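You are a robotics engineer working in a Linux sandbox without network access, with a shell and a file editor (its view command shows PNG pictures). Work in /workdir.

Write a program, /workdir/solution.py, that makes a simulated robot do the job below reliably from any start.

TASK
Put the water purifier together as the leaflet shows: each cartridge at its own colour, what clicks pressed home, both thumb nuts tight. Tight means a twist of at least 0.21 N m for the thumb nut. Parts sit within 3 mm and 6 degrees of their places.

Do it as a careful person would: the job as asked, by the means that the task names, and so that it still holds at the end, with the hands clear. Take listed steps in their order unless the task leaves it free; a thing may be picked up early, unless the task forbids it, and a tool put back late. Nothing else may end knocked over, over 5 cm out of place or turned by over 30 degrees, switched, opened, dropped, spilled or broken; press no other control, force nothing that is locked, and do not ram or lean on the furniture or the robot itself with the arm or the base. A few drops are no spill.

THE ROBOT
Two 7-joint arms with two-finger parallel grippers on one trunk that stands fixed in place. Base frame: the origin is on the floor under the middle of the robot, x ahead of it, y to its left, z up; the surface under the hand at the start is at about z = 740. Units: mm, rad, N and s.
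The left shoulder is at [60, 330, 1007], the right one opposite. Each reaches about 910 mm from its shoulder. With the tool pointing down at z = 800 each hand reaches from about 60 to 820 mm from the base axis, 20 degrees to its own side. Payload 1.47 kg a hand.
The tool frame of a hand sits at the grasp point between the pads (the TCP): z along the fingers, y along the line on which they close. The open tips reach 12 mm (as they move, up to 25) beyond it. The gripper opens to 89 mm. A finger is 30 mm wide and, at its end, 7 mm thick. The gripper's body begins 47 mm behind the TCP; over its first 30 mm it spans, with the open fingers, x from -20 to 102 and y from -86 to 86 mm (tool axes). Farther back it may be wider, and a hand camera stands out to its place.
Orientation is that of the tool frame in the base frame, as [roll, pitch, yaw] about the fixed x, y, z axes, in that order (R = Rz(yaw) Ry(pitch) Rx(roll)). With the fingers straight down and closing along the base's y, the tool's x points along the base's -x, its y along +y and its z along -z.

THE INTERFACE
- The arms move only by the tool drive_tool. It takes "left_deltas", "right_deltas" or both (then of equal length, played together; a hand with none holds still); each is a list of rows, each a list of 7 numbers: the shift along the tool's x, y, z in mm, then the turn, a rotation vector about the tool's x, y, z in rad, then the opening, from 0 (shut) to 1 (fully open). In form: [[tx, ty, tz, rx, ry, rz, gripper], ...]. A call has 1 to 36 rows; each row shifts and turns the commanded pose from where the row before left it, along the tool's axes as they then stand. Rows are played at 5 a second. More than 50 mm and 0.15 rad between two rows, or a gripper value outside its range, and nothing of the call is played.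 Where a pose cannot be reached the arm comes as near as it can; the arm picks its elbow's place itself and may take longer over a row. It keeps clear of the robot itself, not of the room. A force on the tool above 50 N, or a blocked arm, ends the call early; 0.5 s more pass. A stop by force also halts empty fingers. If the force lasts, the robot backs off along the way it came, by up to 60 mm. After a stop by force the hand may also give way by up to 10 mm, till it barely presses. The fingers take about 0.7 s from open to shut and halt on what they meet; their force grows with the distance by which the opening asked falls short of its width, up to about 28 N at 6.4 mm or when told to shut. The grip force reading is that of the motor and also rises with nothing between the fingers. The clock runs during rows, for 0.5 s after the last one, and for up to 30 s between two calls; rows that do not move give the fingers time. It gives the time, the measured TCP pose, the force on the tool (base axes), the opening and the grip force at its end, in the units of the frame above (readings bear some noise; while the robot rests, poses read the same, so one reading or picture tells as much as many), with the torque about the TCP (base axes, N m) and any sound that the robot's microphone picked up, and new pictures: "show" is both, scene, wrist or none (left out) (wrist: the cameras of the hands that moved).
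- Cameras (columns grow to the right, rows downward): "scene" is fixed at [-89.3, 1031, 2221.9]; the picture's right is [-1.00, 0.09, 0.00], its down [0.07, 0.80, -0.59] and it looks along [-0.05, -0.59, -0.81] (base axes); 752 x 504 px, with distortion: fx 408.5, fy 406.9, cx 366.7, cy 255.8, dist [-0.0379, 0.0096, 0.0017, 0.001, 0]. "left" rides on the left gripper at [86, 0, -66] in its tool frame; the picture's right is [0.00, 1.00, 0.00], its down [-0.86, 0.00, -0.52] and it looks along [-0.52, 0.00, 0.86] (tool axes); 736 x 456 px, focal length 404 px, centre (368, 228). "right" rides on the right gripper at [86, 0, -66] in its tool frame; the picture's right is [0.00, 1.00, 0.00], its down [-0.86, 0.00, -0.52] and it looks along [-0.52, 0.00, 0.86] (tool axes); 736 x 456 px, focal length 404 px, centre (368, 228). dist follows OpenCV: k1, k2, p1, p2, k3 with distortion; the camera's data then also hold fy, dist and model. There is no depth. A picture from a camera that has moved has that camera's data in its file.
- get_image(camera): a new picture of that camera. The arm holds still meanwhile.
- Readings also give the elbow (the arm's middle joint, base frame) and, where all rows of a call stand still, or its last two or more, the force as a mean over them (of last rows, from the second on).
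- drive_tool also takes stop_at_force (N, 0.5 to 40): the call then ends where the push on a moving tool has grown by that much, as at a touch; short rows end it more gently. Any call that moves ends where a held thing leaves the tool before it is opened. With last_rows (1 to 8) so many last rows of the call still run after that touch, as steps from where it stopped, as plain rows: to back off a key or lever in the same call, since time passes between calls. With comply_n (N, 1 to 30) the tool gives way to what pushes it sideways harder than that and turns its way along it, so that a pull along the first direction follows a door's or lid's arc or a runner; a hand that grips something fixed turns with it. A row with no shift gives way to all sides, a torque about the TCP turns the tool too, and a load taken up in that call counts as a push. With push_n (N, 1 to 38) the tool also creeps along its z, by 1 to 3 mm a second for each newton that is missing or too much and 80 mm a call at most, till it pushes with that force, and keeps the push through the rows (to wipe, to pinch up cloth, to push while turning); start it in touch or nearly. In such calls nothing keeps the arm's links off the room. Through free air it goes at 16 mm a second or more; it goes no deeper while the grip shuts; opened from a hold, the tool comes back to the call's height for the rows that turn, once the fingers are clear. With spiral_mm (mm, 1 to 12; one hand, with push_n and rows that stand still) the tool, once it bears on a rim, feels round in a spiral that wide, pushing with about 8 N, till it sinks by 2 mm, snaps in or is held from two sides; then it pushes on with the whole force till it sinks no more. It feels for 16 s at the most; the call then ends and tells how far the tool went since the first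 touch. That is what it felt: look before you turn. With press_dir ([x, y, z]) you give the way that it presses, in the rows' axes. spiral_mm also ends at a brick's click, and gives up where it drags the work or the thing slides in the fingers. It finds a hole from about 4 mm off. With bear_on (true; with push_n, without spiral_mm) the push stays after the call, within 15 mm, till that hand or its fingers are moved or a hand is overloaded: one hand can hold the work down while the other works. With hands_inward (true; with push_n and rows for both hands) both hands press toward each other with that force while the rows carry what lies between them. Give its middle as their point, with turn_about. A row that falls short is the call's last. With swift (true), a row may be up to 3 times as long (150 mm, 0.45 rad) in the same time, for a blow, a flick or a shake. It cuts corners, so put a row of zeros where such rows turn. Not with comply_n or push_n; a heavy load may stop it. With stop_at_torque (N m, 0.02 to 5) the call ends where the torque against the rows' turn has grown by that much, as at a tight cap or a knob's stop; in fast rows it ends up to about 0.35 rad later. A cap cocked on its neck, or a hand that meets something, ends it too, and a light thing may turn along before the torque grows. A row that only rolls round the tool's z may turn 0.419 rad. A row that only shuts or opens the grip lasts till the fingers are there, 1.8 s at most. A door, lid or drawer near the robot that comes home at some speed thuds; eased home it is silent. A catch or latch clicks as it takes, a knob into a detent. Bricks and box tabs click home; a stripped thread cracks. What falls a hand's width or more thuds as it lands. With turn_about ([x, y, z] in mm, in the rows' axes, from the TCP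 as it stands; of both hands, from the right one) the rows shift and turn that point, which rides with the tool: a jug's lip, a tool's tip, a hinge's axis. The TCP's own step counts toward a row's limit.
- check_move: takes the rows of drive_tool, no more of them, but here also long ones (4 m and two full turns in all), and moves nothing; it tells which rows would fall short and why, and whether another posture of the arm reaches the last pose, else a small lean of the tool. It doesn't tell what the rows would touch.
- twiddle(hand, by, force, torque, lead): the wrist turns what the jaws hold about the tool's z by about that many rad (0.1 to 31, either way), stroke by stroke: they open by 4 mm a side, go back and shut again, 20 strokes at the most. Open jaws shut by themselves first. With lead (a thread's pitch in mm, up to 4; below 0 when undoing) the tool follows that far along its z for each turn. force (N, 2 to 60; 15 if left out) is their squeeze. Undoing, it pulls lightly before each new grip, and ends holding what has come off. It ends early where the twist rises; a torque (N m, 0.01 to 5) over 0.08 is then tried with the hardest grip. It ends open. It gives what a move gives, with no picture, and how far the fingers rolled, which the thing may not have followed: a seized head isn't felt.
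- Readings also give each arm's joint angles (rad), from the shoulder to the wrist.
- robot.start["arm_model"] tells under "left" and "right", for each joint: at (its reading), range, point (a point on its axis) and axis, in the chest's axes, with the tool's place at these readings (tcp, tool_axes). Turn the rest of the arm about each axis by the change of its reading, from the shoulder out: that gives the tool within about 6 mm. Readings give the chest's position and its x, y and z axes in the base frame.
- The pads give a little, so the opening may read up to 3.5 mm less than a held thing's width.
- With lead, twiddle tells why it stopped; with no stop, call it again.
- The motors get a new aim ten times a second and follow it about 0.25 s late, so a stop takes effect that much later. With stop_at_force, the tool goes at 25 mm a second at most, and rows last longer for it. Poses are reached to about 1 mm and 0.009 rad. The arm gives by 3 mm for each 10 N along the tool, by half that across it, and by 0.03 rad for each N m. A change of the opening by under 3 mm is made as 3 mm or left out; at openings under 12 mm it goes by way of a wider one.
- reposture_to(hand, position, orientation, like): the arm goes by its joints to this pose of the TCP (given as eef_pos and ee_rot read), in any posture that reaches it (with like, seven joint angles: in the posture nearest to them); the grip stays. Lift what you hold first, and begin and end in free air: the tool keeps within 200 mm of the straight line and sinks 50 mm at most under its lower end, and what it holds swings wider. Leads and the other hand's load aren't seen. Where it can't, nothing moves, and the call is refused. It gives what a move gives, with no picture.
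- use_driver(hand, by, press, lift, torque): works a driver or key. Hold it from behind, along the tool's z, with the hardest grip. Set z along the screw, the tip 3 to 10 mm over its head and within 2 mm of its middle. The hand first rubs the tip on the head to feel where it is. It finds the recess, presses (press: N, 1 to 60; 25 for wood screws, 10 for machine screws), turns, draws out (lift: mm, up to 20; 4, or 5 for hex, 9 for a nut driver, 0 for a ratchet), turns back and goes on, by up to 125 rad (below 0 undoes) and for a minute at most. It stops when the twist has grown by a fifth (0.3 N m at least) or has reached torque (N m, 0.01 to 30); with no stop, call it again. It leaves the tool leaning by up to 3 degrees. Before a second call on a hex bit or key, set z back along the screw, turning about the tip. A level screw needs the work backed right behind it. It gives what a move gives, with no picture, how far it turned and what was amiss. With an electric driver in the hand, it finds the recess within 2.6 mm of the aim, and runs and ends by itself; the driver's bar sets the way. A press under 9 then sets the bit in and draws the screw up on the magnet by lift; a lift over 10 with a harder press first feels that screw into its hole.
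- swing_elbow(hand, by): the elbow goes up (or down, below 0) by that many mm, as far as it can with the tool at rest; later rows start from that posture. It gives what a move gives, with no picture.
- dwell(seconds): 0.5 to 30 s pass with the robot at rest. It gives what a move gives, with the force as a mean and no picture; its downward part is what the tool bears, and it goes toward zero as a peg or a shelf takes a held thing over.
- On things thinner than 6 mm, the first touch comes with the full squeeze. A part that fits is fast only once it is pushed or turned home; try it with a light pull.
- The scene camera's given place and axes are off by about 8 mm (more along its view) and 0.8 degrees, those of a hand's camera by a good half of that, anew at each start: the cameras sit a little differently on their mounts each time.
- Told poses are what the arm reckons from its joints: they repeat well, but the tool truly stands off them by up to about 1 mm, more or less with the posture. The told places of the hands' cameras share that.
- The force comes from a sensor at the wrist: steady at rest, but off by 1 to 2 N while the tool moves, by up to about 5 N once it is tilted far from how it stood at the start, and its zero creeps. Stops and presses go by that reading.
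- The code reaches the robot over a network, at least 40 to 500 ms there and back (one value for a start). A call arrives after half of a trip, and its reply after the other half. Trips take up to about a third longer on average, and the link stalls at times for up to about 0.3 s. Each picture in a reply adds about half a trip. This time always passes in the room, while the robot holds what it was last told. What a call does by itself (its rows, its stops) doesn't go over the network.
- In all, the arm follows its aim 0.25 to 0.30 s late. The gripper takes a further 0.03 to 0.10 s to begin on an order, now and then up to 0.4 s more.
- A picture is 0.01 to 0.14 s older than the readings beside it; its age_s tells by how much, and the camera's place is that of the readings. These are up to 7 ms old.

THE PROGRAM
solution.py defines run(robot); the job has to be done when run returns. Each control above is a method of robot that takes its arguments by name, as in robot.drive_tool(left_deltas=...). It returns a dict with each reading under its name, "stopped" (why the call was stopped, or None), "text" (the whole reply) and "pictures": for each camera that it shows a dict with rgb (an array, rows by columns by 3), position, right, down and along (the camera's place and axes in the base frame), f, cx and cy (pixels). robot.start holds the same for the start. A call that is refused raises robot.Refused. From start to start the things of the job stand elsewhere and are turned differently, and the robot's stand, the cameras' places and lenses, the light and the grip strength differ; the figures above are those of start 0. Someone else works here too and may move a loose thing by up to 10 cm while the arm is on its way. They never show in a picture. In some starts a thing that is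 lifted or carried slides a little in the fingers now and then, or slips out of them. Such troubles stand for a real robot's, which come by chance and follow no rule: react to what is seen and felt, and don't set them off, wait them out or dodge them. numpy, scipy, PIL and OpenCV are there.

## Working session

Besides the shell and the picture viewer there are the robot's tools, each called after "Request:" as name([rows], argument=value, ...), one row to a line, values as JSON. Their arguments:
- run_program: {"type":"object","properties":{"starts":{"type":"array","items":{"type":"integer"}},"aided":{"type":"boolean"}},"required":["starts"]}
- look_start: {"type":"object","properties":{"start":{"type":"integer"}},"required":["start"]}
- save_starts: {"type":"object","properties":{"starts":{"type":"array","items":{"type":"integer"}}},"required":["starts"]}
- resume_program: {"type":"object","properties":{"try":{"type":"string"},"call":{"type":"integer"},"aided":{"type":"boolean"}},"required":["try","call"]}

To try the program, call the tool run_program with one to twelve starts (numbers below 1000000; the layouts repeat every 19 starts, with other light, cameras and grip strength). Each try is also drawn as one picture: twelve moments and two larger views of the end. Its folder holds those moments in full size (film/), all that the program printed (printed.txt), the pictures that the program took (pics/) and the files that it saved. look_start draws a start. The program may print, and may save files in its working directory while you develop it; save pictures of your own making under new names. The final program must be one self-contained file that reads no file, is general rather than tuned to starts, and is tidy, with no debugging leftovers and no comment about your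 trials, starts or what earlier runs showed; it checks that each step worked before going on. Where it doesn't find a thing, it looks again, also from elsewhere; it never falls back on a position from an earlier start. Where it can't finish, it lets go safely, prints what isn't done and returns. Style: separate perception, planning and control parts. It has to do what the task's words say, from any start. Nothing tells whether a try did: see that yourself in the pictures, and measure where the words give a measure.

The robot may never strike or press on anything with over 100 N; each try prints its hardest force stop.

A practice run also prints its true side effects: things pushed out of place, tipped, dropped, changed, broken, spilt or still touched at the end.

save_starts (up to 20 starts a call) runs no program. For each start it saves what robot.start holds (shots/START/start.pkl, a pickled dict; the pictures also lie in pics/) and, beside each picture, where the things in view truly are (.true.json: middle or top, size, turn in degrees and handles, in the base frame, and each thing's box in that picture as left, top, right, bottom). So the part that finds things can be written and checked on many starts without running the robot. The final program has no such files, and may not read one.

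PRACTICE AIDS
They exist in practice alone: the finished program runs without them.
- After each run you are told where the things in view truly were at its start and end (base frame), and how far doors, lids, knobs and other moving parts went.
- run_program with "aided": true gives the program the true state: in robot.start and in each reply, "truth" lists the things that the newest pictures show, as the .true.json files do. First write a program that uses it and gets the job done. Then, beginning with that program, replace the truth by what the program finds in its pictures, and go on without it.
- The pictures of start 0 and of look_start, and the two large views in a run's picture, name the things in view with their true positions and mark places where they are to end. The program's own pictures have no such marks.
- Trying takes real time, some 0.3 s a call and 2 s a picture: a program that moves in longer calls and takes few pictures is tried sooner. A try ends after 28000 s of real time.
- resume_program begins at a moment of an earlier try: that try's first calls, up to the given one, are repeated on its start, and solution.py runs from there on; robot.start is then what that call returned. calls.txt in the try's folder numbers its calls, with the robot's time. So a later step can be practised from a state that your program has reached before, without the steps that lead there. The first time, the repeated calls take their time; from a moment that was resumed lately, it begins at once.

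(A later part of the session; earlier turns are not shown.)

```bash
cd /workdir && sed -n 330,700p src/f_control.py
```

```text
        """Draws a part that can't be gripped as it lies into the open, under a fingertip."""
        hand, part = self.hands[move.side], move.part
        tool = self.approach(move, 0.0)
        if tool is None:
            return
        part.misses, shift = 0, (move.drop.tool - move.pick.tool)[:3, 3]
        hand.glide(backed(tool, 10), 10, stop_at_force=5)
        if hand.glide(shifted(tool, -8 * EZ), 2, stop_at_force=3):
            hand.glide(shifted(hand.pose, -3 * EZ))
            hand.glide(shifted(hand.commanded, shift), 4, stop_at_force=9)
        part.pose = shifted(part.pose, (hand.pose - tool)[:3, 3] * (1, 1, 0))
        hand.glide(backed(hand.pose, LOOK_BACK), 15)
        part.lose()

    def look_in_hand(self, hand):
        """Finds how the part sits in the hand now, and gives the view."""
        view = hand.look()
        hand.part.pose = view.tool @ hand.part_in_tool
        if not hand.holds(hand.part_width) or not self.scene.track_held(hand.part, view):
            raise Mishap(f"the {hand.part.kind.name} is not in the hand as it should be")
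        hand.part_in_tool = inverse(view.tool) @ hand.part.pose
        return view

    def carry(self, hand, pose, rise, posture):
        """Brings the part in a hand to `rise` mm over a pose."""
        target = shifted(pose @ inverse(hand.part_in_tool), rise * EZ)
        postures, reached = hand.arm.solve(posture[None], target, 12)
        if not reached[0]:
            raise Mishap(f"the {hand.part.kind.name} can't be brought there as it is held")
        self.travel(hand, target, postures[0])

    def release(self, hand):
        """Lets go and draws back. Gives a view of the part."""
        part = hand.part
        part.pose = hand.pose @ hand.part_in_tool
        hand.ease()
        hand.open(hand.width + 10)
        hand.part = None
        hand.glide(backed(hand.commanded, LOOK_BACK), 15)
        return hand.look()

    def set_down(self, hand, drop):
        part = hand.part
        self.carry(hand, drop.pose, LIFT, drop.joints)
        self.scene.audit([self.look_in_hand(hand)], part)
        tool = drop.pose @ inverse(hand.part_in_tool)
        hand.glide(shifted(tool, (SOCKET_DEPTH + 4) * EZ), 10)
        resting = self.scene.sinking(part.kind, drop.pose) > -2
        hand.glide(shifted(tool, -3 * resting * EZ), 2, stop_at_force=4)
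        if part.kind is SPOUT and hand.pose[2, 3] - tool[2, 3] > 8:
            hand.feel_in(5)
        self.scene.confirm(part, self.release(hand))

    def aim(self, hand, slot):
        """Brings the held part just over its slot by sight. Gives the tool's pose at home."""
        for _ in range(3):
            view = self.look_in_hand(hand)
            if not self.scene.track_base(view):
                self.scene.base_doubtful = True
                raise Mishap("the base is not where it was")
            home = self.scene.home_for(hand.part, slot) @ inverse(hand.part_in_tool)
            height = hand.pose[2, 3] - home[2, 3]
            amiss = moved(hand.part.kind, hand.part.pose, shifted(home, height * EZ) @ hand.part_in_tool)
            if amiss > 2:
                hand.glide(shifted(home, (slot.lead + 10) * EZ), 10)
            else:
                break
        hand.glide(shifted(home, (slot.lead + 4) * EZ), 5)
        return home

    def press(self, hand, home, force):
        """Pushes straight down until the force is reached."""
        depth = hand.pose[2, 3] - home[2, 3] + 1.3 * force + 6
        hand.glide(shifted(hand.commanded, -depth * EZ), max(2, depth / 35), stop_at_force=force, comply_n=3)
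        hand.ease()

    def insert(self, hand, slot):
        """Puts the held part into its slot and presses it home."""
        def on_rim():
            return hand.pose[2, 3] - home[2, 3] > slot.lead - 4

        for attempt in range(4):
            home = self.aim(hand, slot)
            hand.glide(shifted(home, -3 * EZ), 2, stop_at_force=5, comply_n=3)
            if on_rim() and (attempt or not slot.guides):
                hand.feel_in(3 + attempt)
            if slot.guides or not on_rim():
                self.press(hand, home, slot.force)
                if slot.clicks and not self.rig.clicked:
                    self.press(hand, home, HARD_PRESS)
                if self.rig.clicked or hand.pose[2, 3] - home[2, 3] < slot.thread + 3:
                    return
            if hand.glide(shifted(home, (slot.lead + HOVER) * EZ), 4, stop_at_force=10):
                self.press(hand, home, slot.force)
                return
        raise Obstacle(f"the {slot.kind.name} would not go in")

    def check(self, part, slot, view, held_fast=False):
        """Books a part as fitted if the view shows it at home. One that clicks must also
        have been heard to, or have withstood a pull."""
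        scene, clicked = self.scene, self.rig.clicked
        scene.track_base(view)
        home = scene.home_for(part, slot)
        part.pose = shifted(home, slot.thread * EZ)
        jolts = [np.array([0, 0, z, 0, 0, 0]) for z in (5, 10, 16)]
        guess = scene.track(part, view, (1, 1, 3, 0.03, 0.03, 0.02), jolts)
        if not scene.convincing(part.kind, guess, 0.4):
            part.lose()
            return
        part.take(guess)
        amiss = guess.strayed()
        near = norm(amiss[:3]) < (4 if clicked or slot.thread else 2.5) and norm(amiss[3:5]) < 0.08
        if near and (clicked or held_fast or not slot.clicks):
            slot.part, part.slot = part, slot

    def shift(self, move):
        """Carries out one move of a part."""
        hand, part, slot = self.hands[move.side], move.part, move.slot
        with self.planner.trying(move.side, move.pick):
            if not self.grasp(move):
                return
            seat = self.seat_of(part)
            if hand.glide(shifted(hand.commanded, LIFT * EZ), 2 if seat else 5, stop_at_force=7):
                self.press_in_place(hand, seat)
                return
            self.look_in_hand(hand)
        with self.planner.trying(move.side, move.drop):
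            if slot is None:
                self.set_down(hand, move.drop)
                return
            self.carry(hand, move.drop.pose, slot.lead + HOVER, move.drop.joints)
            self.insert(hand, slot)
        self.check(part, slot, self.release(hand))

    def seat_of(self, part):
        """The open slot in which a part sits, if it does."""
        for slot in self.open_slots():
            offset = part.pose[:3, 3] - (self.scene.base.pose @ slot.home)[:3, 3]
            if slot.kind is part.kind and slot.part is None and norm(offset[:2]) < 7 and offset[2] < slot.lead:
                return slot
        return None

    def press_in_place(self, hand, slot):
        """Presses home a part that does not come up out of its slot."""
        part = hand.part
        if slot is None:
            raise Mishap(f"the {part.kind.name} does not come up")
        home = self.scene.home_for(part, slot) @ inverse(hand.part_in_tool)
        hand.glide(shifted(home, (hand.pose[2, 3] - home[2, 3]) * EZ), 2, stop_at_force=12)
        self.press(hand, home, HARD_PRESS if slot.clicks else slot.force)
        self.check(part, slot, self.release(hand), held_fast=True)

    # ---- The nuts

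    def tighten(self, slot):
        scene, part = self.scene, slot.part
        found = self.planner.twisting(place(part.pose, 3 * EZ))
        if found is None:
            raise Mishap("no hand reaches the thumb nut")
        side, tool, posture = found
        hand = self.hands[side]
        hand.open(NUT_OPENING)
        self.travel(hand, backed(tool, TWIST_BACK), posture)
        view, offset = hand.look(), tool[:3, 3] - part.pose[:3, 3]
        scene.track_base(view)
        guess = scene.track(part, view, (0.5, 0.5, 5, 0.02, 0.02, 0.02))
        if not scene.convincing(NUT, guess, 0.4):
            part.lose()
            return
        home = scene.home_for(part, slot)
        left = np.clip(guess.pose[2, 3] - home[2, 3], 0, slot.thread + 2)
        tool = frame(home[:3, 3] + offset + left * EZ, tool[:3, :3])
        hand.glide(backed(tool, 18))
        if hand.glide(tool, 4, stop_at_force=6):
            raise Mishap("a finger met something on its way to the thumb nut")
        sense = np.sign(hand.arm.axes[6] @ hand.arm.tool[:3, 2])
        for _ in range(16):
            hand.open(NUT_OPENING)
            self.roll(hand, -WRIST_RANGE - sense * hand.joints[6])
            hand.shut()
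            if not hand.holds(NUT_WIDTH):
                raise Mishap("the fingers did not close on the thumb nut")
            stroke = WRIST_RANGE - sense * hand.joints[6]
            sink = min(stroke * PITCH / (2 * np.pi), max(0, hand.pose[2, 3] - home[2, 3] - offset[2]))
            if self.roll(hand, stroke, sink, stop_at_torque=0.13) and self.snug(hand, sense):
                break
        else:
            raise Mishap("the thumb nut does not come tight")
        hand.open(NUT_OPENING)
        hand.glide(backed(hand.pose, TWIST_BACK), 15)
        part.pose = home
        guess = scene.track(part, hand.look(), (0.5, 0.5, 5, 0.02, 0.02, 0.02))
        slot.tight = guess.pose[2, 3] - home[2, 3] < 2.5

    @staticmethod
    def roll(hand, angle, sink=0.0, **options):
        count = int(np.ceil(abs(angle) / 0.4))
        return count > 0 and hand.play(np.tile([0, 0, sink, 0, 0, angle], (count, 1)) / count, **options)

    def snug(self, hand, sense):
        """Turns on in small steps. Tells whether the twist has reached what is wanted."""
        while sense * hand.joints[6] < WRIST_RANGE + 0.15:
            twist = hand.reading("wrist_torque") @ -hand.pose[:3, 2]
            if twist >= TIGHT:
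                return True
            self.roll(hand, np.clip(TIGHT - twist, 0.05, 0.2))
        return False

    # ---- The whole job

    def recover(self):
        """Frees the hands after a mishap; a part that is still held is set down."""
        for hand in self.hands.values():
            if hand.part is not None and hand.holds(hand.part_width):
                with contextlib.suppress(Mishap):
                    self.put_aside(hand)
            with contextlib.suppress(Mishap):
                self.let_go(hand)

    def put_aside(self, hand):
        part, tool = hand.part, inverse(hand.part_in_tool)
        part.pose = hand.pose @ hand.part_in_tool
        if not hand.glide(shifted(hand.pose, LIFT * EZ), 5, stop_at_force=12):
            key = hand.side, Grip(tool, tool, hand.part_width)
            moves = self.planner.detours(part, {key: Station(part.pose, hand.pose, hand.joints, 0)})
            if moves:
                drop = min(moves, key=lambda move: move.cost).drop
                self.carry(hand, drop.pose, LIFT + 15, drop.joints)

    def let_go(self, hand):
        """Lowers what a hand still holds until it rests, opens, and draws back."""
        part = hand.part
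        if part is not None:
            try:
                if hand.holds(hand.part_width):
                    hand.glide(shifted(hand.pose, (TABLE_TOP + 10 - hand.pose[2, 3]) * EZ), 3, stop_at_force=5)
            finally:
                part.pose, hand.part = hand.pose @ hand.part_in_tool, None
                part.lose()
        if not hand.parked:
            hand.ease()
            if not hand.asked:
                hand.open(hand.width + 10)
            if not self.is_free(hand):
                hand.glide(backed(hand.pose, LOOK_BACK), 15)

    def open_slots(self):
        """The slots of the first step that is not done."""
        for step in self.steps:
            slots = [slot for slot in step if slot.part is None or (slot.thread and not slot.tight)]
            if slots:
                return slots
        return []

    def advance(self, slots):
        """Does the next thing that a step needs."""
        scene = self.scene
        if scene.base_doubtful:
            self.search_base()
        loose = [slot for slot in slots if slot.part is not None]
        if loose:
            self.tighten(loose[0])
            return
        parts = [part for part in scene.parts if part.slot is None and any(s.kind is part.kind for s in slots)]
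        lost = [part for part in parts if part.pose is None]
        if lost:
            self.search(lost[0], [slot for slot in slots if slot.kind is lost[0].kind])
            return
        moves = [self.planner.plan(part, [s for s in slots if s.kind is part.kind]) for part in parts if part.misses < 3]
        move = min(filter(None, moves), key=lambda move: move.cost, default=None)
        drags = filter(None, map(self.planner.drag, parts)) if move is None or move.cost > RISKY else iter(())
        drag = next(drags, None)
        if drag is not None:
            self.drag(drag)
        elif move is not None:
            self.shift(move)
        else:
            for part in parts:
                part.lose()
                part.misses = 0
            raise Mishap(f"no way to take the {parts[0].kind.name}")

    def review(self):
        """Looks the purifier over. Tells whether every part is still in its place."""
        for hand in self.hands.values():
            views = self.survey_side(hand, BASE_LOOKS[:1])
            if views and self.scene.track_base(views[0]):
                self.scene.audit(views)
        return not self.open_slots()

    def do(self):
        """Works until all is done or too much has gone wrong."""
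        mishaps = 0
        for _ in range(MOST_MOVES):
            try:
                if not self.steps:
                    self.survey()
                elif self.open_slots():
                    self.advance(self.open_slots())
                elif self.review():
                    return
            except Mishap as mishap:
                print("Setback:", mishap)
                mishaps += 1
                if mishaps > (MOST_MISHAPS if self.steps else 2):
                    return
                self.recover()
                self.scene.base_doubtful |= isinstance(mishap, Obstacle)

    def finish(self):
        """Gets the hands clear and tells what is left to do."""
        self.recover()
        for hand in self.hands.values():
            with contextlib.suppress(Mishap):
                self.park(hand)
        slots = [slot for step in self.steps for slot in step]
        left = [f"fit the {slot.kind.name}" for slot in slots if slot.part is None]
        left += ["tighten the thumb nut" for slot in slots if slot.thread and not slot.tight]
        if not slots:
            print("Not done: the kit was not made out, so nothing is fitted.")
        else:
            print("Not done: " + ", ".join(left) + "." if left else "The purifier is put together.")


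def run(robot):
    job = Job(robot)
    try:
        job.do()
    finally:
        job.finish()
```

```bash
cd /workdir && cat src/e_plan.py
```

```text
# ======================================================================================
# Planning
# ======================================================================================

FULL_OPENING = 89.0
LOOK_BACK, TWIST_BACK, LIFT, HOVER, DRAG = 50.0, 30.0, 25.0, 14.0, 60.0
MOST_LEAN = rad(62)
CAMERA_PLACE, CAMERA_SLANT = np.array([86.0, 0.0, -66.0]), rad(31.2)


class Arm:
    """The kinematics of one arm, for stacks of postures."""

    def __init__(self, start, side):
        model = start["arm_model"][side]
        chest = frame(start["chest position"], Rotation.from_matrix(np.transpose(start["chest axes"])).as_matrix())
        self.zero, (self.low, self.high) = np.array(model["at"]), np.transpose(model["range"])
        self.pivots = place(chest, np.array(model["point"]))
        self.axes = unit(np.array(model["axis"]) @ chest[:3, :3].T)
        self.tool = chest @ frame(model["tcp"], Rotation.from_matrix(np.transpose(model["tool_axes"])).as_matrix())
        self.shoulder = self.pivots[0]
        self.span = norm(self.pivots[3] - self.shoulder) + norm(self.pivots[5] - self.pivots[3])

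    def chain(self, joints):
        """The tool's poses, and the joints' pivots and axes."""
        rotation, shift = np.tile(np.eye(3), (len(joints), 1, 1)), np.zeros((len(joints), 3))
        pivots, axes = np.empty((2, len(joints), 7, 3))
        for k, (pivot, axis) in enumerate(zip(self.pivots, self.axes)):
            pivots[:, k], axes[:, k] = rotation @ pivot + shift, rotation @ axis
            cross, angle = np.cross(np.eye(3), axis), (joints[:, k] - self.zero[k])[:, None, None]
            rotation = rotation @ (np.eye(3) + np.sin(angle) * cross + (1 - np.cos(angle)) * (cross @ cross))
            shift = pivots[:, k] - rotation @ pivot
        return frame(shift, rotation) @ self.tool, pivots, axes

    def solve(self, joints, poses, rounds=8, tidy=0.0):
        """The postures nearest to the given ones that reach poses, and whether they do."""
        for count in range(rounds):
            tools, pivots, axes = self.chain(joints)
            rest = poses[..., :3, :3] @ np.swapaxes(tools[:, :3, :3], 1, 2)
            error = np.c_[(poses[..., :3, 3] - tools[:, :3, 3]) / 300, turn_vector(rest)]
            slopes = np.concatenate([np.cross(axes, tools[:, None, :3, 3] - pivots) / 300, axes], 2)
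            jacobian = np.swapaxes(slopes, 1, 2)
            wish = -tidy * (count < rounds - 5) * (joints * np.eye(7)[2])[..., None]
            change = (wish + slopes @ np.linalg.solve(jacobian @ slopes + 5e-4 * np.eye(6),
                                                      error[..., None] - jacobian @ wish))[..., 0]
            change *= np.minimum(1, 0.4 / (abs(change).max(1, keepdims=True) + 1e-9))
            joints = np.clip(joints + change, self.low + 0.05, self.high - 0.05)
        return joints, norm(error, axis=1) * 300 < 0.6

    def posture(self, poses):
        """The elbow-up postures that reach poses, and whether they do."""
        wrist = place(poses, -250 * EZ) - self.shoulder
        bearing = np.arctan2(wrist[:, 1], wrist[:, 0])
        yaw = np.arctan2(-poses[:, 0, 1] - poses[:, 1, 0], poses[:, 1, 1] - poses[:, 0, 0])
        joints, sense = np.tile([0, 0.5, 0, 1.5, 0, 1.2, 0], (len(poses), 1)), np.sign(self.axes[0, 2])
        joints[:, 0], joints[:, 6] = sense * bearing, sense * (bearing - yaw) % (2 * np.pi) - np.pi
        return self.solve(joints, poses, 24, 0.3)

    def stretch(self, joints):
        """How far the wrist is from its greatest distance to the shoulder."""
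        return self.span - norm(self.chain(joints)[1][:, 5] - self.shoulder, axis=1)

    def strain(self, joints):
        """A cost for being near the end of the reach or of a joint's range."""
        slack = np.minimum(joints - self.low, self.high - joints).min(1)
        return ((30 - self.stretch(joints)).clip(0) / 16) ** 2 + ((0.4 - slack).clip(0) / 0.14) ** 2

    def across(self, tools, free=100):
        """A cost for working on the other arm's side."""
        return ((-np.sign(self.shoulder[1]) * tools[:, 1, 3] - free).clip(0) / 60) ** 2

    def forearm(self, joints):
        """Balls (x, y, z, radius) round the forearm and wrist."""
        pivots = self.chain(joints)[1]
        share = np.linspace(0.25, 1, 4)[:, None]
        centres = pivots[:, None, 3] * (1 - share) + pivots[:, None, 5] * share
        return np.dstack([centres, np.full(centres.shape[:2], 52.0)])


def balls(radius, centres):
    return np.c_[centres, np.full(len(centres), radius)]


def carried(poses, body):
    """Balls given in the frame of poses, in the outer frame."""
    centres = place(poses, body[:, :3])
    return np.concatenate([centres, np.broadcast_to(body[:, 3:], (*centres.shape[:-1], 1))], -1)


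HOUSING = np.vstack([balls(6, box((-14, 14), np.linspace(-47, 47, 9), [-53])),
                     *[balls(r, box([0], np.linspace(r - 53, 53 - r, 4), [z]))
                       for r, z in ((22, -69), (27, -92), (31, -116), (35, -142))],
                     balls(14, box([-41], (-22, 0, 22), (-92, -108))),
                     balls(10, box((73, 94), (-5, 5), (-73, -88))),
                     balls(13, np.linspace((36, 0, -115), (66, 0, -92), 3)),
                     balls(45, box([0], [0], (-175, -210, -245)))])


@functools.lru_cache(None)
def hand_balls(opening, width):
    """Balls round a hand at an opening, with its tips as far out as when shut to a width."""
    half, tip = opening / 2, finger_tip(width)
    elbow = np.array([0, np.interp(opening, (0, 27, 49, 89), (46, 57, 65, 79)),
                      np.interp(opening, (0, 27, 49, 89), (-46, -48, -54, -68))])
    linkage = np.vstack([np.linspace((0, half + 12, tip - 47), elbow, 4)[1:],
                         np.linspace(elbow, (0, 50, -100), 4)[1:-1]])
    finger = np.vstack([balls(0, box((-15.5, 15.5), (half, half + 7), [tip])),
                        balls(0, box((-8.5, 8.5), [half + 14.5], [tip - 7])),
                        balls(3.5, box((-12, -4, 4, 12), [half + 3.5], tip - 3.5 - 8 * np.arange(5))),
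                        balls(7.2, box([0], [half + 7.3], tip - 14 - 8 * np.arange(5))),
                        balls(7, box((-7, 7), [half + 9], np.linspace(tip - 47, -50, 3))),
                        balls(7, linkage - 6 * EX), balls(7, linkage + 6 * EX)])
    return np.vstack([finger, finger * (1, -1, 1, 1), HOUSING])


def clearance(body, things, most):
    """How far each of a stack of ball sets (n, k, 4) stays from shapes at given poses."""
    room = np.full(body.shape[:2], float(most))
    for shape, pose in things:
        low = body[..., 2] - body[..., 3] < place(pose, shape.corners)[:, 2].max() + most
        local, radii = place(inverse(pose), body[low][:, :3]), body[low][:, 3]
        near = (abs(local - shape.centre) < shape.half + (radii + most)[:, None]).all(1)
        low[low] = near
        room[low] = np.minimum(room[low], shape.distance(local[near]) - radii[near])
    return room.min(1)


class Room:
    """What a hand may run into, leaving out the given parts."""

    def __init__(self, scene, *but):
        self.scene = scene
        parts = [part for part in scene.parts if part.pose is not None and part not in but]
        self.loose = [(part.kind.shape, part.pose) for part in parts if part.slot is None]
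        self.firm = [(part.kind.shape, part.pose) for part in parts if part.slot is not None]
        self.firm += [(BASE.shape, scene.base.pose), *scene.stands.items()]

    def above_ground(self, body):
        table = (body[..., 2] - body[..., 3]).min(1) - self.scene.board[2, 3] + BOARD_THICKNESS
        return np.minimum(table, clearance(body, [(BOARD_SHAPE, self.scene.board)], 40))

    def beside_furniture(self, body):
        """Furniture is taken to be as high as a basket at its edge, and to rise inward."""
        depth = self.scene.into_furniture(body[..., :3])
        top = TABLE_TOP + np.maximum(85 + 0.35 * depth, 1.4 * depth).clip(85, 275)
        return (np.maximum(-depth, body[..., 2] - top) - body[..., 3]).min(1)

    def free(self, body, most):
        return np.min([self.above_ground(body), self.beside_furniture(body),
                       clearance(body, self.firm + self.loose, most)], 0)

    def crowding(self, body):
        """A cost for coming near things. Loose ones may be brushed aside if need be."""
        cost = np.where(self.above_ground(body) < 1.5, np.inf, 0)
        for distance, least in ((lambda b: clearance(b, self.firm, 6), 0),
                                (lambda b: clearance(b, self.loose, 6), -12),
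                                (lambda b: self.beside_furniture(b) + 4, -8)):
            left = np.isfinite(cost)
            room = distance(body[left])
            cost[left] += np.where(room < least, np.inf, 0.25 * (6 - room).clip(0) + (room < 0) * (5 - room))
        return cost


# ---- Grips

def holds(kind):
    """The ways to take a part: closing axis, width, the way down, the point to pinch,
    how far the fingers may go past that point, and a cost."""
    if kind is LINK:
        return [(EX, 23.6, s * EZ, (0, y, 10), 7, abs(y) / 12) for s in (1, -1) for y in (0, -22, 22)] + [
            (EZ, 20, EX, (0, 0, 10), 8.8, 0), (EY, 85.4, EX, (0, 0, 21), 8.8, 3),
            (EX, 23.6, EY, (0, -8, 10), 10, 0), (EZ, 20, EY, (0, -8, 10), 10, 0)]
    if kind is BAR:
        return [(EX, 26.2, -EZ, (0, 0, 3), past, cost) for past, cost in ((9.5, 0), (1.2, 3), (0.3, 5))]
    if kind is NUT:
        return [(EX, 29, down, (0, 0, 9), past - less, less / 2) for less in (0, 3)
                for down, past in ((-EZ, 6), (EZ, 3.5), (EY, 11))] + [
            (EZ, 14.9, EY, (0, 0, 7.5), 11, 1), (EX, 29, EY, (0, 0, 18), 11, 0.5)]
    if kind is KNOB:
        return [(EX, 31.4, down, (0, 0, 11), past - less, less / 3) for less in (0, 4)
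                for down, past in ((-EZ, 7), (EZ, 8), (EY, 12))] + [(EX, 31.4, EY, (0, 0, 22), 12, 0.5)]
    if kind is GRID:
        return [(closing, width, down, (0, 0, 10), past, cost) for closing, width in ((EY, 74.8), (EX, 52.8))
                for down, past, cost in ((-EZ, 0, 0), (-EZ, 6.5, 0.5), (EZ, 5.5, 0))] + [
            (EY, 74.8, EX, (0, 0, 9), 8, 0), (EZ, 20.5, EX, (0, 0, 10), 8, 1)]
    if kind is SPOUT:
        return [(EX, 10, -EZ, (0, 0, 50.5), 8, 0), (EX, 10, -EZ, (0, 0, 72), 8, 1.5)] + [
            (EY, 23.8, s * EX, (0, 0, 30), 6, 2) for s in (1, -1)]
    return [(EX, 46.6, -EZ, (0, 0, 66), 10, 0)] + [
        (EX, 46.6, EY, (0, 0, z), past, cost + more) for z, cost in ((68, 0), (48, 0.7), (25, 2))
        for past, more in ((19.5, 0), (11, 2))]


def tool_on(hold, lean, roll):
    """The tool's pose in a part's frame for a hold, leaning about and across the closing axis."""
    closing, width, down, point, past, _ = hold
    across = np.cross(closing, down)
    rotation = turn(roll * across) @ turn(lean * closing) @ np.c_[across, closing, down]
    tip, half = finger_tip(width), width / 2 + 11
    deepest = (box((-15.5, 15.5), (-half, half), [tip]) @ rotation.T @ down).max()
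    pinch = rotation @ (np.clip(-20 * np.sin(lean), -8, 8), 0, tip - 8)
    return frame(point - pinch + (pinch @ down + past - deepest) * down, rotation)


class Grip:
    """The tool's pose in a part's frame as it closes, and once the part has settled in it.
    An exact grip holds the part surely enough to fit it."""

    def __init__(self, pose, settled, width, cost=0.0, exact=True):
        self.pose, self.settled, self.width, self.cost, self.exact = pose, settled, width, cost, exact
        self.opening = min(width + 8, FULL_OPENING)


@functools.lru_cache(None)
def grips_of(kind):
    grips = []
    rolls = rad([0, 10, -10, 17, -17, 24, -24] if kind.turns else [0])
    for hold, lean, roll, flip in itertools.product(
            holds(kind), rad([0, 10, -10, 20, -20, 32, -32, 45, -45, 58, -58]), rolls, (0, np.pi)):
        closing, width, down, point, _, cost = hold
        pose = tool_on(hold, lean, roll) @ spin(flip * EZ)
        settled = turned(pose, -roll / 2 * np.cross(closing, down), point)
        blind = kind is SPOUT and place(pose, CAMERA_PLACE)[1] > 30
        grips.append(Grip(pose, settled, width, cost + 10 * abs(roll) + 3 * blind, not roll or kind is BAR))
    room = clearance(carried(np.array([g.pose for g in grips]), HOUSING), [(kind.shape, frame())], 6)
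    return [grip for grip, distance in zip(grips, room) if distance > 4]


@functools.lru_cache(None)
def touches():
    """The ways to set the shut fingertips on a point from above."""
    poses = [spin(yaw * EZ) @ tool_on((EX, 0, -EZ, np.zeros(3), 0, 0), lean, roll)
             for yaw in np.arange(12) * np.pi / 6
             for lean, roll in rad([(0, 0), (25, 0), (-25, 0), (45, 0), (-45, 0), (0, 25), (0, -25)])]
    return [Grip(pose, pose, 0.0) for pose in poses]


def likenesses(kind, pose):
    """All poses in which a part fills the same space."""
    count = kind.turns or 24
    first = 0 if kind.turns or abs(pose[2, 2]) > 0.999 else np.arctan2(-pose[2, 0], pose[2, 1])
    poses = pose @ spin((first + np.arange(count) * 2 * np.pi / count)[:, None] * EZ)
    return np.concatenate([poses, poses @ turned(frame(), np.pi * EY, kind.middle)]) if kind is BAR else poses


class Station:
    """Where a hand takes or leaves a part: the part's pose, the tool's and the arm's."""

    def __init__(self, pose, tool, joints, cost):
        self.pose, self.tool, self.joints, self.cost = pose, tool, joints, cost


class Move:
    """One carry of a part, to its slot or (with no slot) to a free spot on the table."""

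    def __init__(self, part, side, grip, pick, drop, slot):
        self.part, self.side, self.grip, self.pick, self.drop, self.slot = part, side, grip, pick, drop, slot
        self.cost = grip.cost + pick.cost + drop.cost


class Planner:
    DETOUR = 4.0

    def __init__(self, scene, start):
        self.scene, self.arms = scene, {side: Arm(start, side) for side in SIDES}
        self.failures = []

    @contextlib.contextmanager
    def trying(self, side, station):
        """Notes a station at which something goes wrong, so that others are preferred."""
        self.failures.append((side, station.tool))
        yield
        self.failures.pop()

    def stations(self, room, grips, poses, rise, lean_cost, picking=False, sides=SIDES, costs=0.0):
        """For each side and grip, the best station among those at the given poses of a part.
        The hand has to be able to draw back from there, and to go up by `rise`."""
        relations = np.array([grip.pose if picking else grip.settled for grip in grips])
        tools = poses[None] @ relations[:, None]
        lean = np.arccos(-tools[..., 2, 2].clip(-1, 1))
        cost = np.where(lean < MOST_LEAN, lean_cost * ((lean / rad(45)) ** 2 + (lean / rad(52)) ** 6) + costs, np.inf)
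        for sizes in {(grip.opening, grip.width) for grip in grips}:
            alike = np.array([(grip.opening, grip.width) == sizes for grip in grips])[:, None]
            worst = np.zeros(cost.shape)
            for way in (tools, backed(tools, 25), backed(tools, LOOK_BACK), shifted(tools, rise * EZ)):
                left = alike & np.isfinite(cost + worst)
                worst[left] = np.maximum(worst[left], room.crowding(carried(way[left], hand_balls(*sizes))))
            cost += worst
        found = {}
        for side in sides:
            arm = self.arms[side]
            near = norm(place(tools, -247 * EZ) - arm.shoulder, axis=-1) < arm.span + 80
            rows, columns = np.nonzero(np.isfinite(cost) & near)
            if not len(rows):
                continue
            chosen = tools[rows, columns]
            joints, reached = arm.posture(chosen)
            strain = arm.strain(joints)
            for way in (backed(chosen, LOOK_BACK), shifted(chosen, rise * EZ)):
                others, also = arm.solve(joints, way)
                reached, strain = reached & also, np.maximum(strain, arm.strain(others))
            total = cost[rows, columns] + strain + arm.across(chosen) + room.crowding(arm.forearm(joints))
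            for failed_side, failed in self.failures:
                total += 3 * (failed_side == side) * (norm(chosen[:, :3, 3] - failed[:3, 3], axis=1) < 25) * (
                    norm(chosen[:, :3, :3] - failed[:3, :3], axis=(1, 2)) < 0.6)
            for k in np.argsort(-total):
                if reached[k] and np.isfinite(total[k]):
                    found[side, grips[rows[k]]] = Station(poses[columns[k]], chosen[k], joints[k], total[k])
        return found

    def picks(self, part):
        found = self.stations(Room(self.scene, part), grips_of(part.kind),
                              likenesses(part.kind, part.pose), LIFT, 0.8, picking=True)
        return dict(sorted(found.items(), key=lambda item: item[0][1].cost + item[1].cost))

    def plan(self, part, slots):
        """The best next move of a part toward one of the slots, or None."""
        picks, room, moves = self.picks(part), Room(self.scene, part), []
        if not picks:
            return None
        exact = list({grip: None for _, grip in picks if grip.exact})
        for slot in slots if exact else ():
            goal = self.scene.base.pose @ slot.home
            drops = self.stations(room, exact, likenesses(part.kind, goal), slot.lead + HOVER, 2.0)
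            moves += [Move(part, *key, picks[key], drops[key], slot) for key in drops if key in picks]
        (_, grip), pick = next(iter(picks.items()))
        if not moves or min(move.cost for move in moves) > grip.cost + pick.cost + self.DETOUR:
            moves += self.detours(part, dict(list(picks.items())[:80]))
        return min(moves, key=lambda move: move.cost, default=None)

    def detours(self, part, picks):
        """Moves to a free spot that both arms reach, with the part as nearly upright as can be."""
        kind, room, moves = part.kind, Room(self.scene, part), []
        grips, sides = list({grip: None for _, grip in picks}), {side for side, _ in picks}
        if kind is SPOUT and SPOUT_HOLDER in self.scene.stands:
            holder = self.scene.stands[SPOUT_HOLDER]
            poses, costs = np.array([holder, holder @ spin(np.pi * EZ)]), 8 * (gap(part.pose, holder)[0] < 5)
            drops = self.stations(room, grips, poses, LIFT, 0.6, sides=sides, costs=self.DETOUR + costs)
            moves = [Move(part, *key, picks[key], drops[key], None) for key in drops if key in picks]
            if moves:
                return moves
        spots = self.free_spots(room, kind)
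        already = norm(spots[:, :2] - part.centre[:2], axis=1).min() < 30
        for rest in sorted(rests_of(kind, -EY), key=lambda rest: -rest[2]):
            if rest[2] < part.pose[2, 2] - 0.3 or (rest[2] < 1 and moves and rest[2] < moves[0].drop.pose[2, 2] - 0.3):
                break
            yaws = turn(np.arange(0, 2 * np.pi, np.pi / 8)[:, None] * EZ) @ turn(shortest_turn(rest, EZ))
            lowest = (kind.shape.corners @ rest).min()
            poses = np.concatenate([frame(spot - (yaws @ kind.shape.centre) * (1, 1, 0) + (height - lowest) * EZ, yaws)
                                    for spot in spots for height in (0, 7)])
            costs = 2.0 * (np.arange(len(poses)) // len(yaws) % 2) + 0.7 * (poses[:, 0, 2] + (rest[2] < 1))
            costs += self.DETOUR * (2 - rest[2]) + 8 * (already and rest[2] < part.pose[2, 2] + 0.3)
            costs += 0.2 * (np.ptp(place(poses, kind.skin)[..., 0], axis=1) - 120).clip(0)
            drops = self.stations(room, grips, poses, LIFT, 0.6, sides=sides, costs=costs)
            moves += [Move(part, *key, picks[key], drops[key], None) for key in drops if key in picks]
        return moves

    def drag(self, part):
        """A move that draws a part into the open under a fingertip, or None."""
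        room, solid = Room(self.scene, part), part.kind.shape.solids[0]
        middle = place(part.pose, solid.centre)
        top = solid.span(solid.centre[None], solid.centre + 200 * part.pose[2, :3], 0)[1][0] * 200
        touch = frame(middle + top * EZ)
        shifts = ring(DRAG, 0, count=16)
        skin = place(part.pose, part.kind.skin) + 2 * EZ
        bodies = [balls(0, (skin + share * shift)) for share in (0, 0.25, 0.5, 0.75, 1) for shift in shifts]
        firm = np.minimum(clearance(np.array(bodies), room.firm, 40), room.beside_furniture(np.array(bodies)))
        firm = firm.reshape(5, -1)
        far = np.min([norm((middle + shifts - arm.shoulder)[:, :2], axis=1) for arm in self.arms.values()], 0)
        costs = ((np.minimum(firm[0], 0) - firm.min(0)).clip(0) - 0.15 * firm[-1] + 0.04 * abs(far - 480)
                 - 0.05 * clearance(np.array(bodies[-16:]), room.loose, 40))
        starts, moves = self.stations(room, touches(), touch[None], LIFT, 0.8), []
        for k in np.argsort(costs)[:6] if starts else ():
            halfway, ends = (self.stations(room, touches(), shifted(touch, share * shifts[k])[None], LIFT, 0, costs=costs[k])
                             for share in (0.5, 1))
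            moves += [Move(part, *key, starts[key], ends[key], None) for key in ends if key in starts and key in halfway]
        return min(moves, key=lambda move: move.cost, default=None)

    def free_spots(self, room, kind, count=2):
        """Bare places on the table in easy reach of both arms."""
        scene = self.scene
        spots = box(np.arange(340, 561, 20), np.arange(-240, 241, 20), [scene.board[2, 3] - BOARD_THICKNESS])
        body = balls(0, spots + 8 * EZ)[:, None]
        size = min(kind.shape.radius, 60)
        reach = np.array([norm((spots - arm.shoulder)[:, :2], axis=1) for arm in self.arms.values()])
        merit = (clearance(body, room.firm + room.loose, 130) - 0.15 * abs(reach - 500).sum(0)
                 - scene.into_furniture(spots).clip(-110, None)
                 - 100 * (clearance(body - (0, 0, 4, 0), [(BOARD_SHAPE, scene.board)], 99) < size + 25))
        chosen = []
        for _ in range(count):
            chosen.append(spots[merit.argmax()])
            merit = merit - 50 * (norm(spots - chosen[-1], axis=1) < 70)
        return np.array(chosen)

    def route(self, side, joints, target, posture, body, room, loaded):
        """A way from a posture to a target pose: a straight leg out, swings by the joints,
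        and a straight leg in. Gives the corners between them as (pose, posture)."""
        arm = self.arms[side]

        def corners(joints, tool):
            way = EZ if loaded else -tool[:3, 2]
            inward = unit((arm.shoulder - tool[:3, 3]) * (1, 1, 0))
            shifts = np.array([along * way + up * EZ + pull * inward for along, up, pull in
                               ((0, 0, 0), (25, 0, 0), (50, 0, 0), (80, 0, 0), (120, 0, 0), (170, 0, 0),
                                (30, 50, 0), (50, 110, 0), (0, 5, 40), (30, 0, 40), (70, 0, 50),
                                (110, 0, 70), (160, 0, 90), (60, 170, 110))])
            postures, good = np.tile(joints, (len(shifts), 1)), np.ones(len(shifts), bool)
            least = min(free(postures[:1])[0] - 1.5, 6)
            for share in np.linspace(1 / 8, 1, 8):
                postures, reached = arm.solve(postures, shifted(tool, share * shifts), 6)
                good &= reached & (free(postures) > least)
            good[0] = True
            return [(norm(s), shifted(tool, s), q, distance)
                    for s, q, distance, ok in zip(shifts, postures, free(postures), good) if ok]

        def free(postures):
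            return np.minimum(room.free(carried(arm.chain(postures)[0], body), 30),
                              room.free(arm.forearm(postures), 30))

        @functools.lru_cache(None)
        def swing(first, second):
            postures = np.linspace(first, second, int(abs(np.subtract(first, second)).max() / 0.04) + 2)
            tools = arm.chain(postures)[0][:, :3, 3]
            astray = norm(tools - np.linspace(tools[0], tools[-1], len(tools)), axis=1).max() > 170
            sunk = tools[:, 2].min() < tools[[0, -1], 2].min() - 35
            return -np.inf if astray or sunk else free(postures).min()

        start = arm.chain(joints[None])[0][0]
        if abs(joints - posture).max() < 0.25 and swing(tuple(joints), tuple(posture)) > 4:
            return [(start, joints)]
        pairs = sorted(itertools.product(corners(joints, start), corners(posture, target)),
                       key=lambda pair: pair[0][0] + pair[1][0])
        for margin, humps in ((22, [0]), (22, [60, 140]), (10, [0, 60, 140]), (3, [0, 60, 140])):
            for (_, first, leave, room1), (_, last, arrive, room2) in pairs:
                for hump in humps if min(room1, room2) >= margin else ():
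                    way = [(first, leave), (last, arrive)]
                    if hump:
                        middle = (leave + arrive)[None] / 2
                        over = arm.chain(middle)[0][0]
                        over[:3, 3] = (first[:3, 3] + last[:3, 3]) / 2 + hump * EZ
                        middle, reached = arm.solve(middle, over)
                        if not reached[0]:
                            continue
                        way.insert(1, (over, middle[0]))
                    if all(swing(tuple(a[1]), tuple(b[1])) >= margin for a, b in zip(way, way[1:])):
                        return way
        return None

    def opening(self, move):
        """The widest opening, up to a point, with which the fingers come down as freely."""
        tools = np.array([move.pick.tool, backed(move.pick.tool, 25), backed(move.pick.tool, LOOK_BACK)])
        room, width = Room(self.scene, move.part), move.grip.width
        openings = [min(width + more, FULL_OPENING) for more in (8, 13, 18)]
        costs = [room.crowding(carried(tools, hand_balls(opening, width))).max() for opening in openings]
        return max(opening for opening, cost in zip(openings, costs) if cost <= costs[0] + 0.2)

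    def best_posture(self, tools, opening, sides=SIDES):
        """Of the given poses in free air, the easiest: side, pose and posture. None if none."""
        room, best = Room(self.scene), (np.inf, None)
        free = room.free(carried(tools, hand_balls(opening, opening)), 30) > 12
        for side in sides:
            arm = self.arms[side]
            joints, reached = arm.posture(tools)
            cost = np.where(reached & free, arm.strain(joints) + arm.across(tools, -50), np.inf)
            if cost.min() < best[0]:
                best = cost.min(), (side, tools[cost.argmin()], joints[cost.argmin()])
        return best[1]

    def twisting(self, post):
        """Side, pose and posture for turning a nut, with the wrist wound back all the way.
        The tool leans a little only where it could not reach otherwise."""
        for lean in rad([0, 1.5, 3, 4.5, 6, 8]):
            for side, arm in sorted(self.arms.items(), key=lambda item: norm(item[1].shoulder - post)):
                outward = unit((post - arm.shoulder) * (1, 1, 0))
                tool = frame(post, turn(lean * np.cross(outward, EZ)) @ np.c_[outward, np.cross(-EZ, outward), -EZ])
                tool = backed(tool, finger_tip(29))
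                joints, reached = arm.posture(np.array([backed(tool, TWIST_BACK), tool]))
                if reached.all() and arm.stretch(joints).min() > 5:
                    return side, tool, joints[0]
        return None


def viewpoint(target, yaw, tilt, distance):
    """The tool's pose from which its camera sees a point, looking `tilt` off straight down."""
    rotation = turn(yaw * EZ) @ turn((np.pi + CAMERA_SLANT - tilt) * EY)
    camera = rotation @ CAMERA_PLACE
    return frame(target - camera - distance * rotation @ turn(-CAMERA_SLANT * EY) @ EZ, rotation)
```

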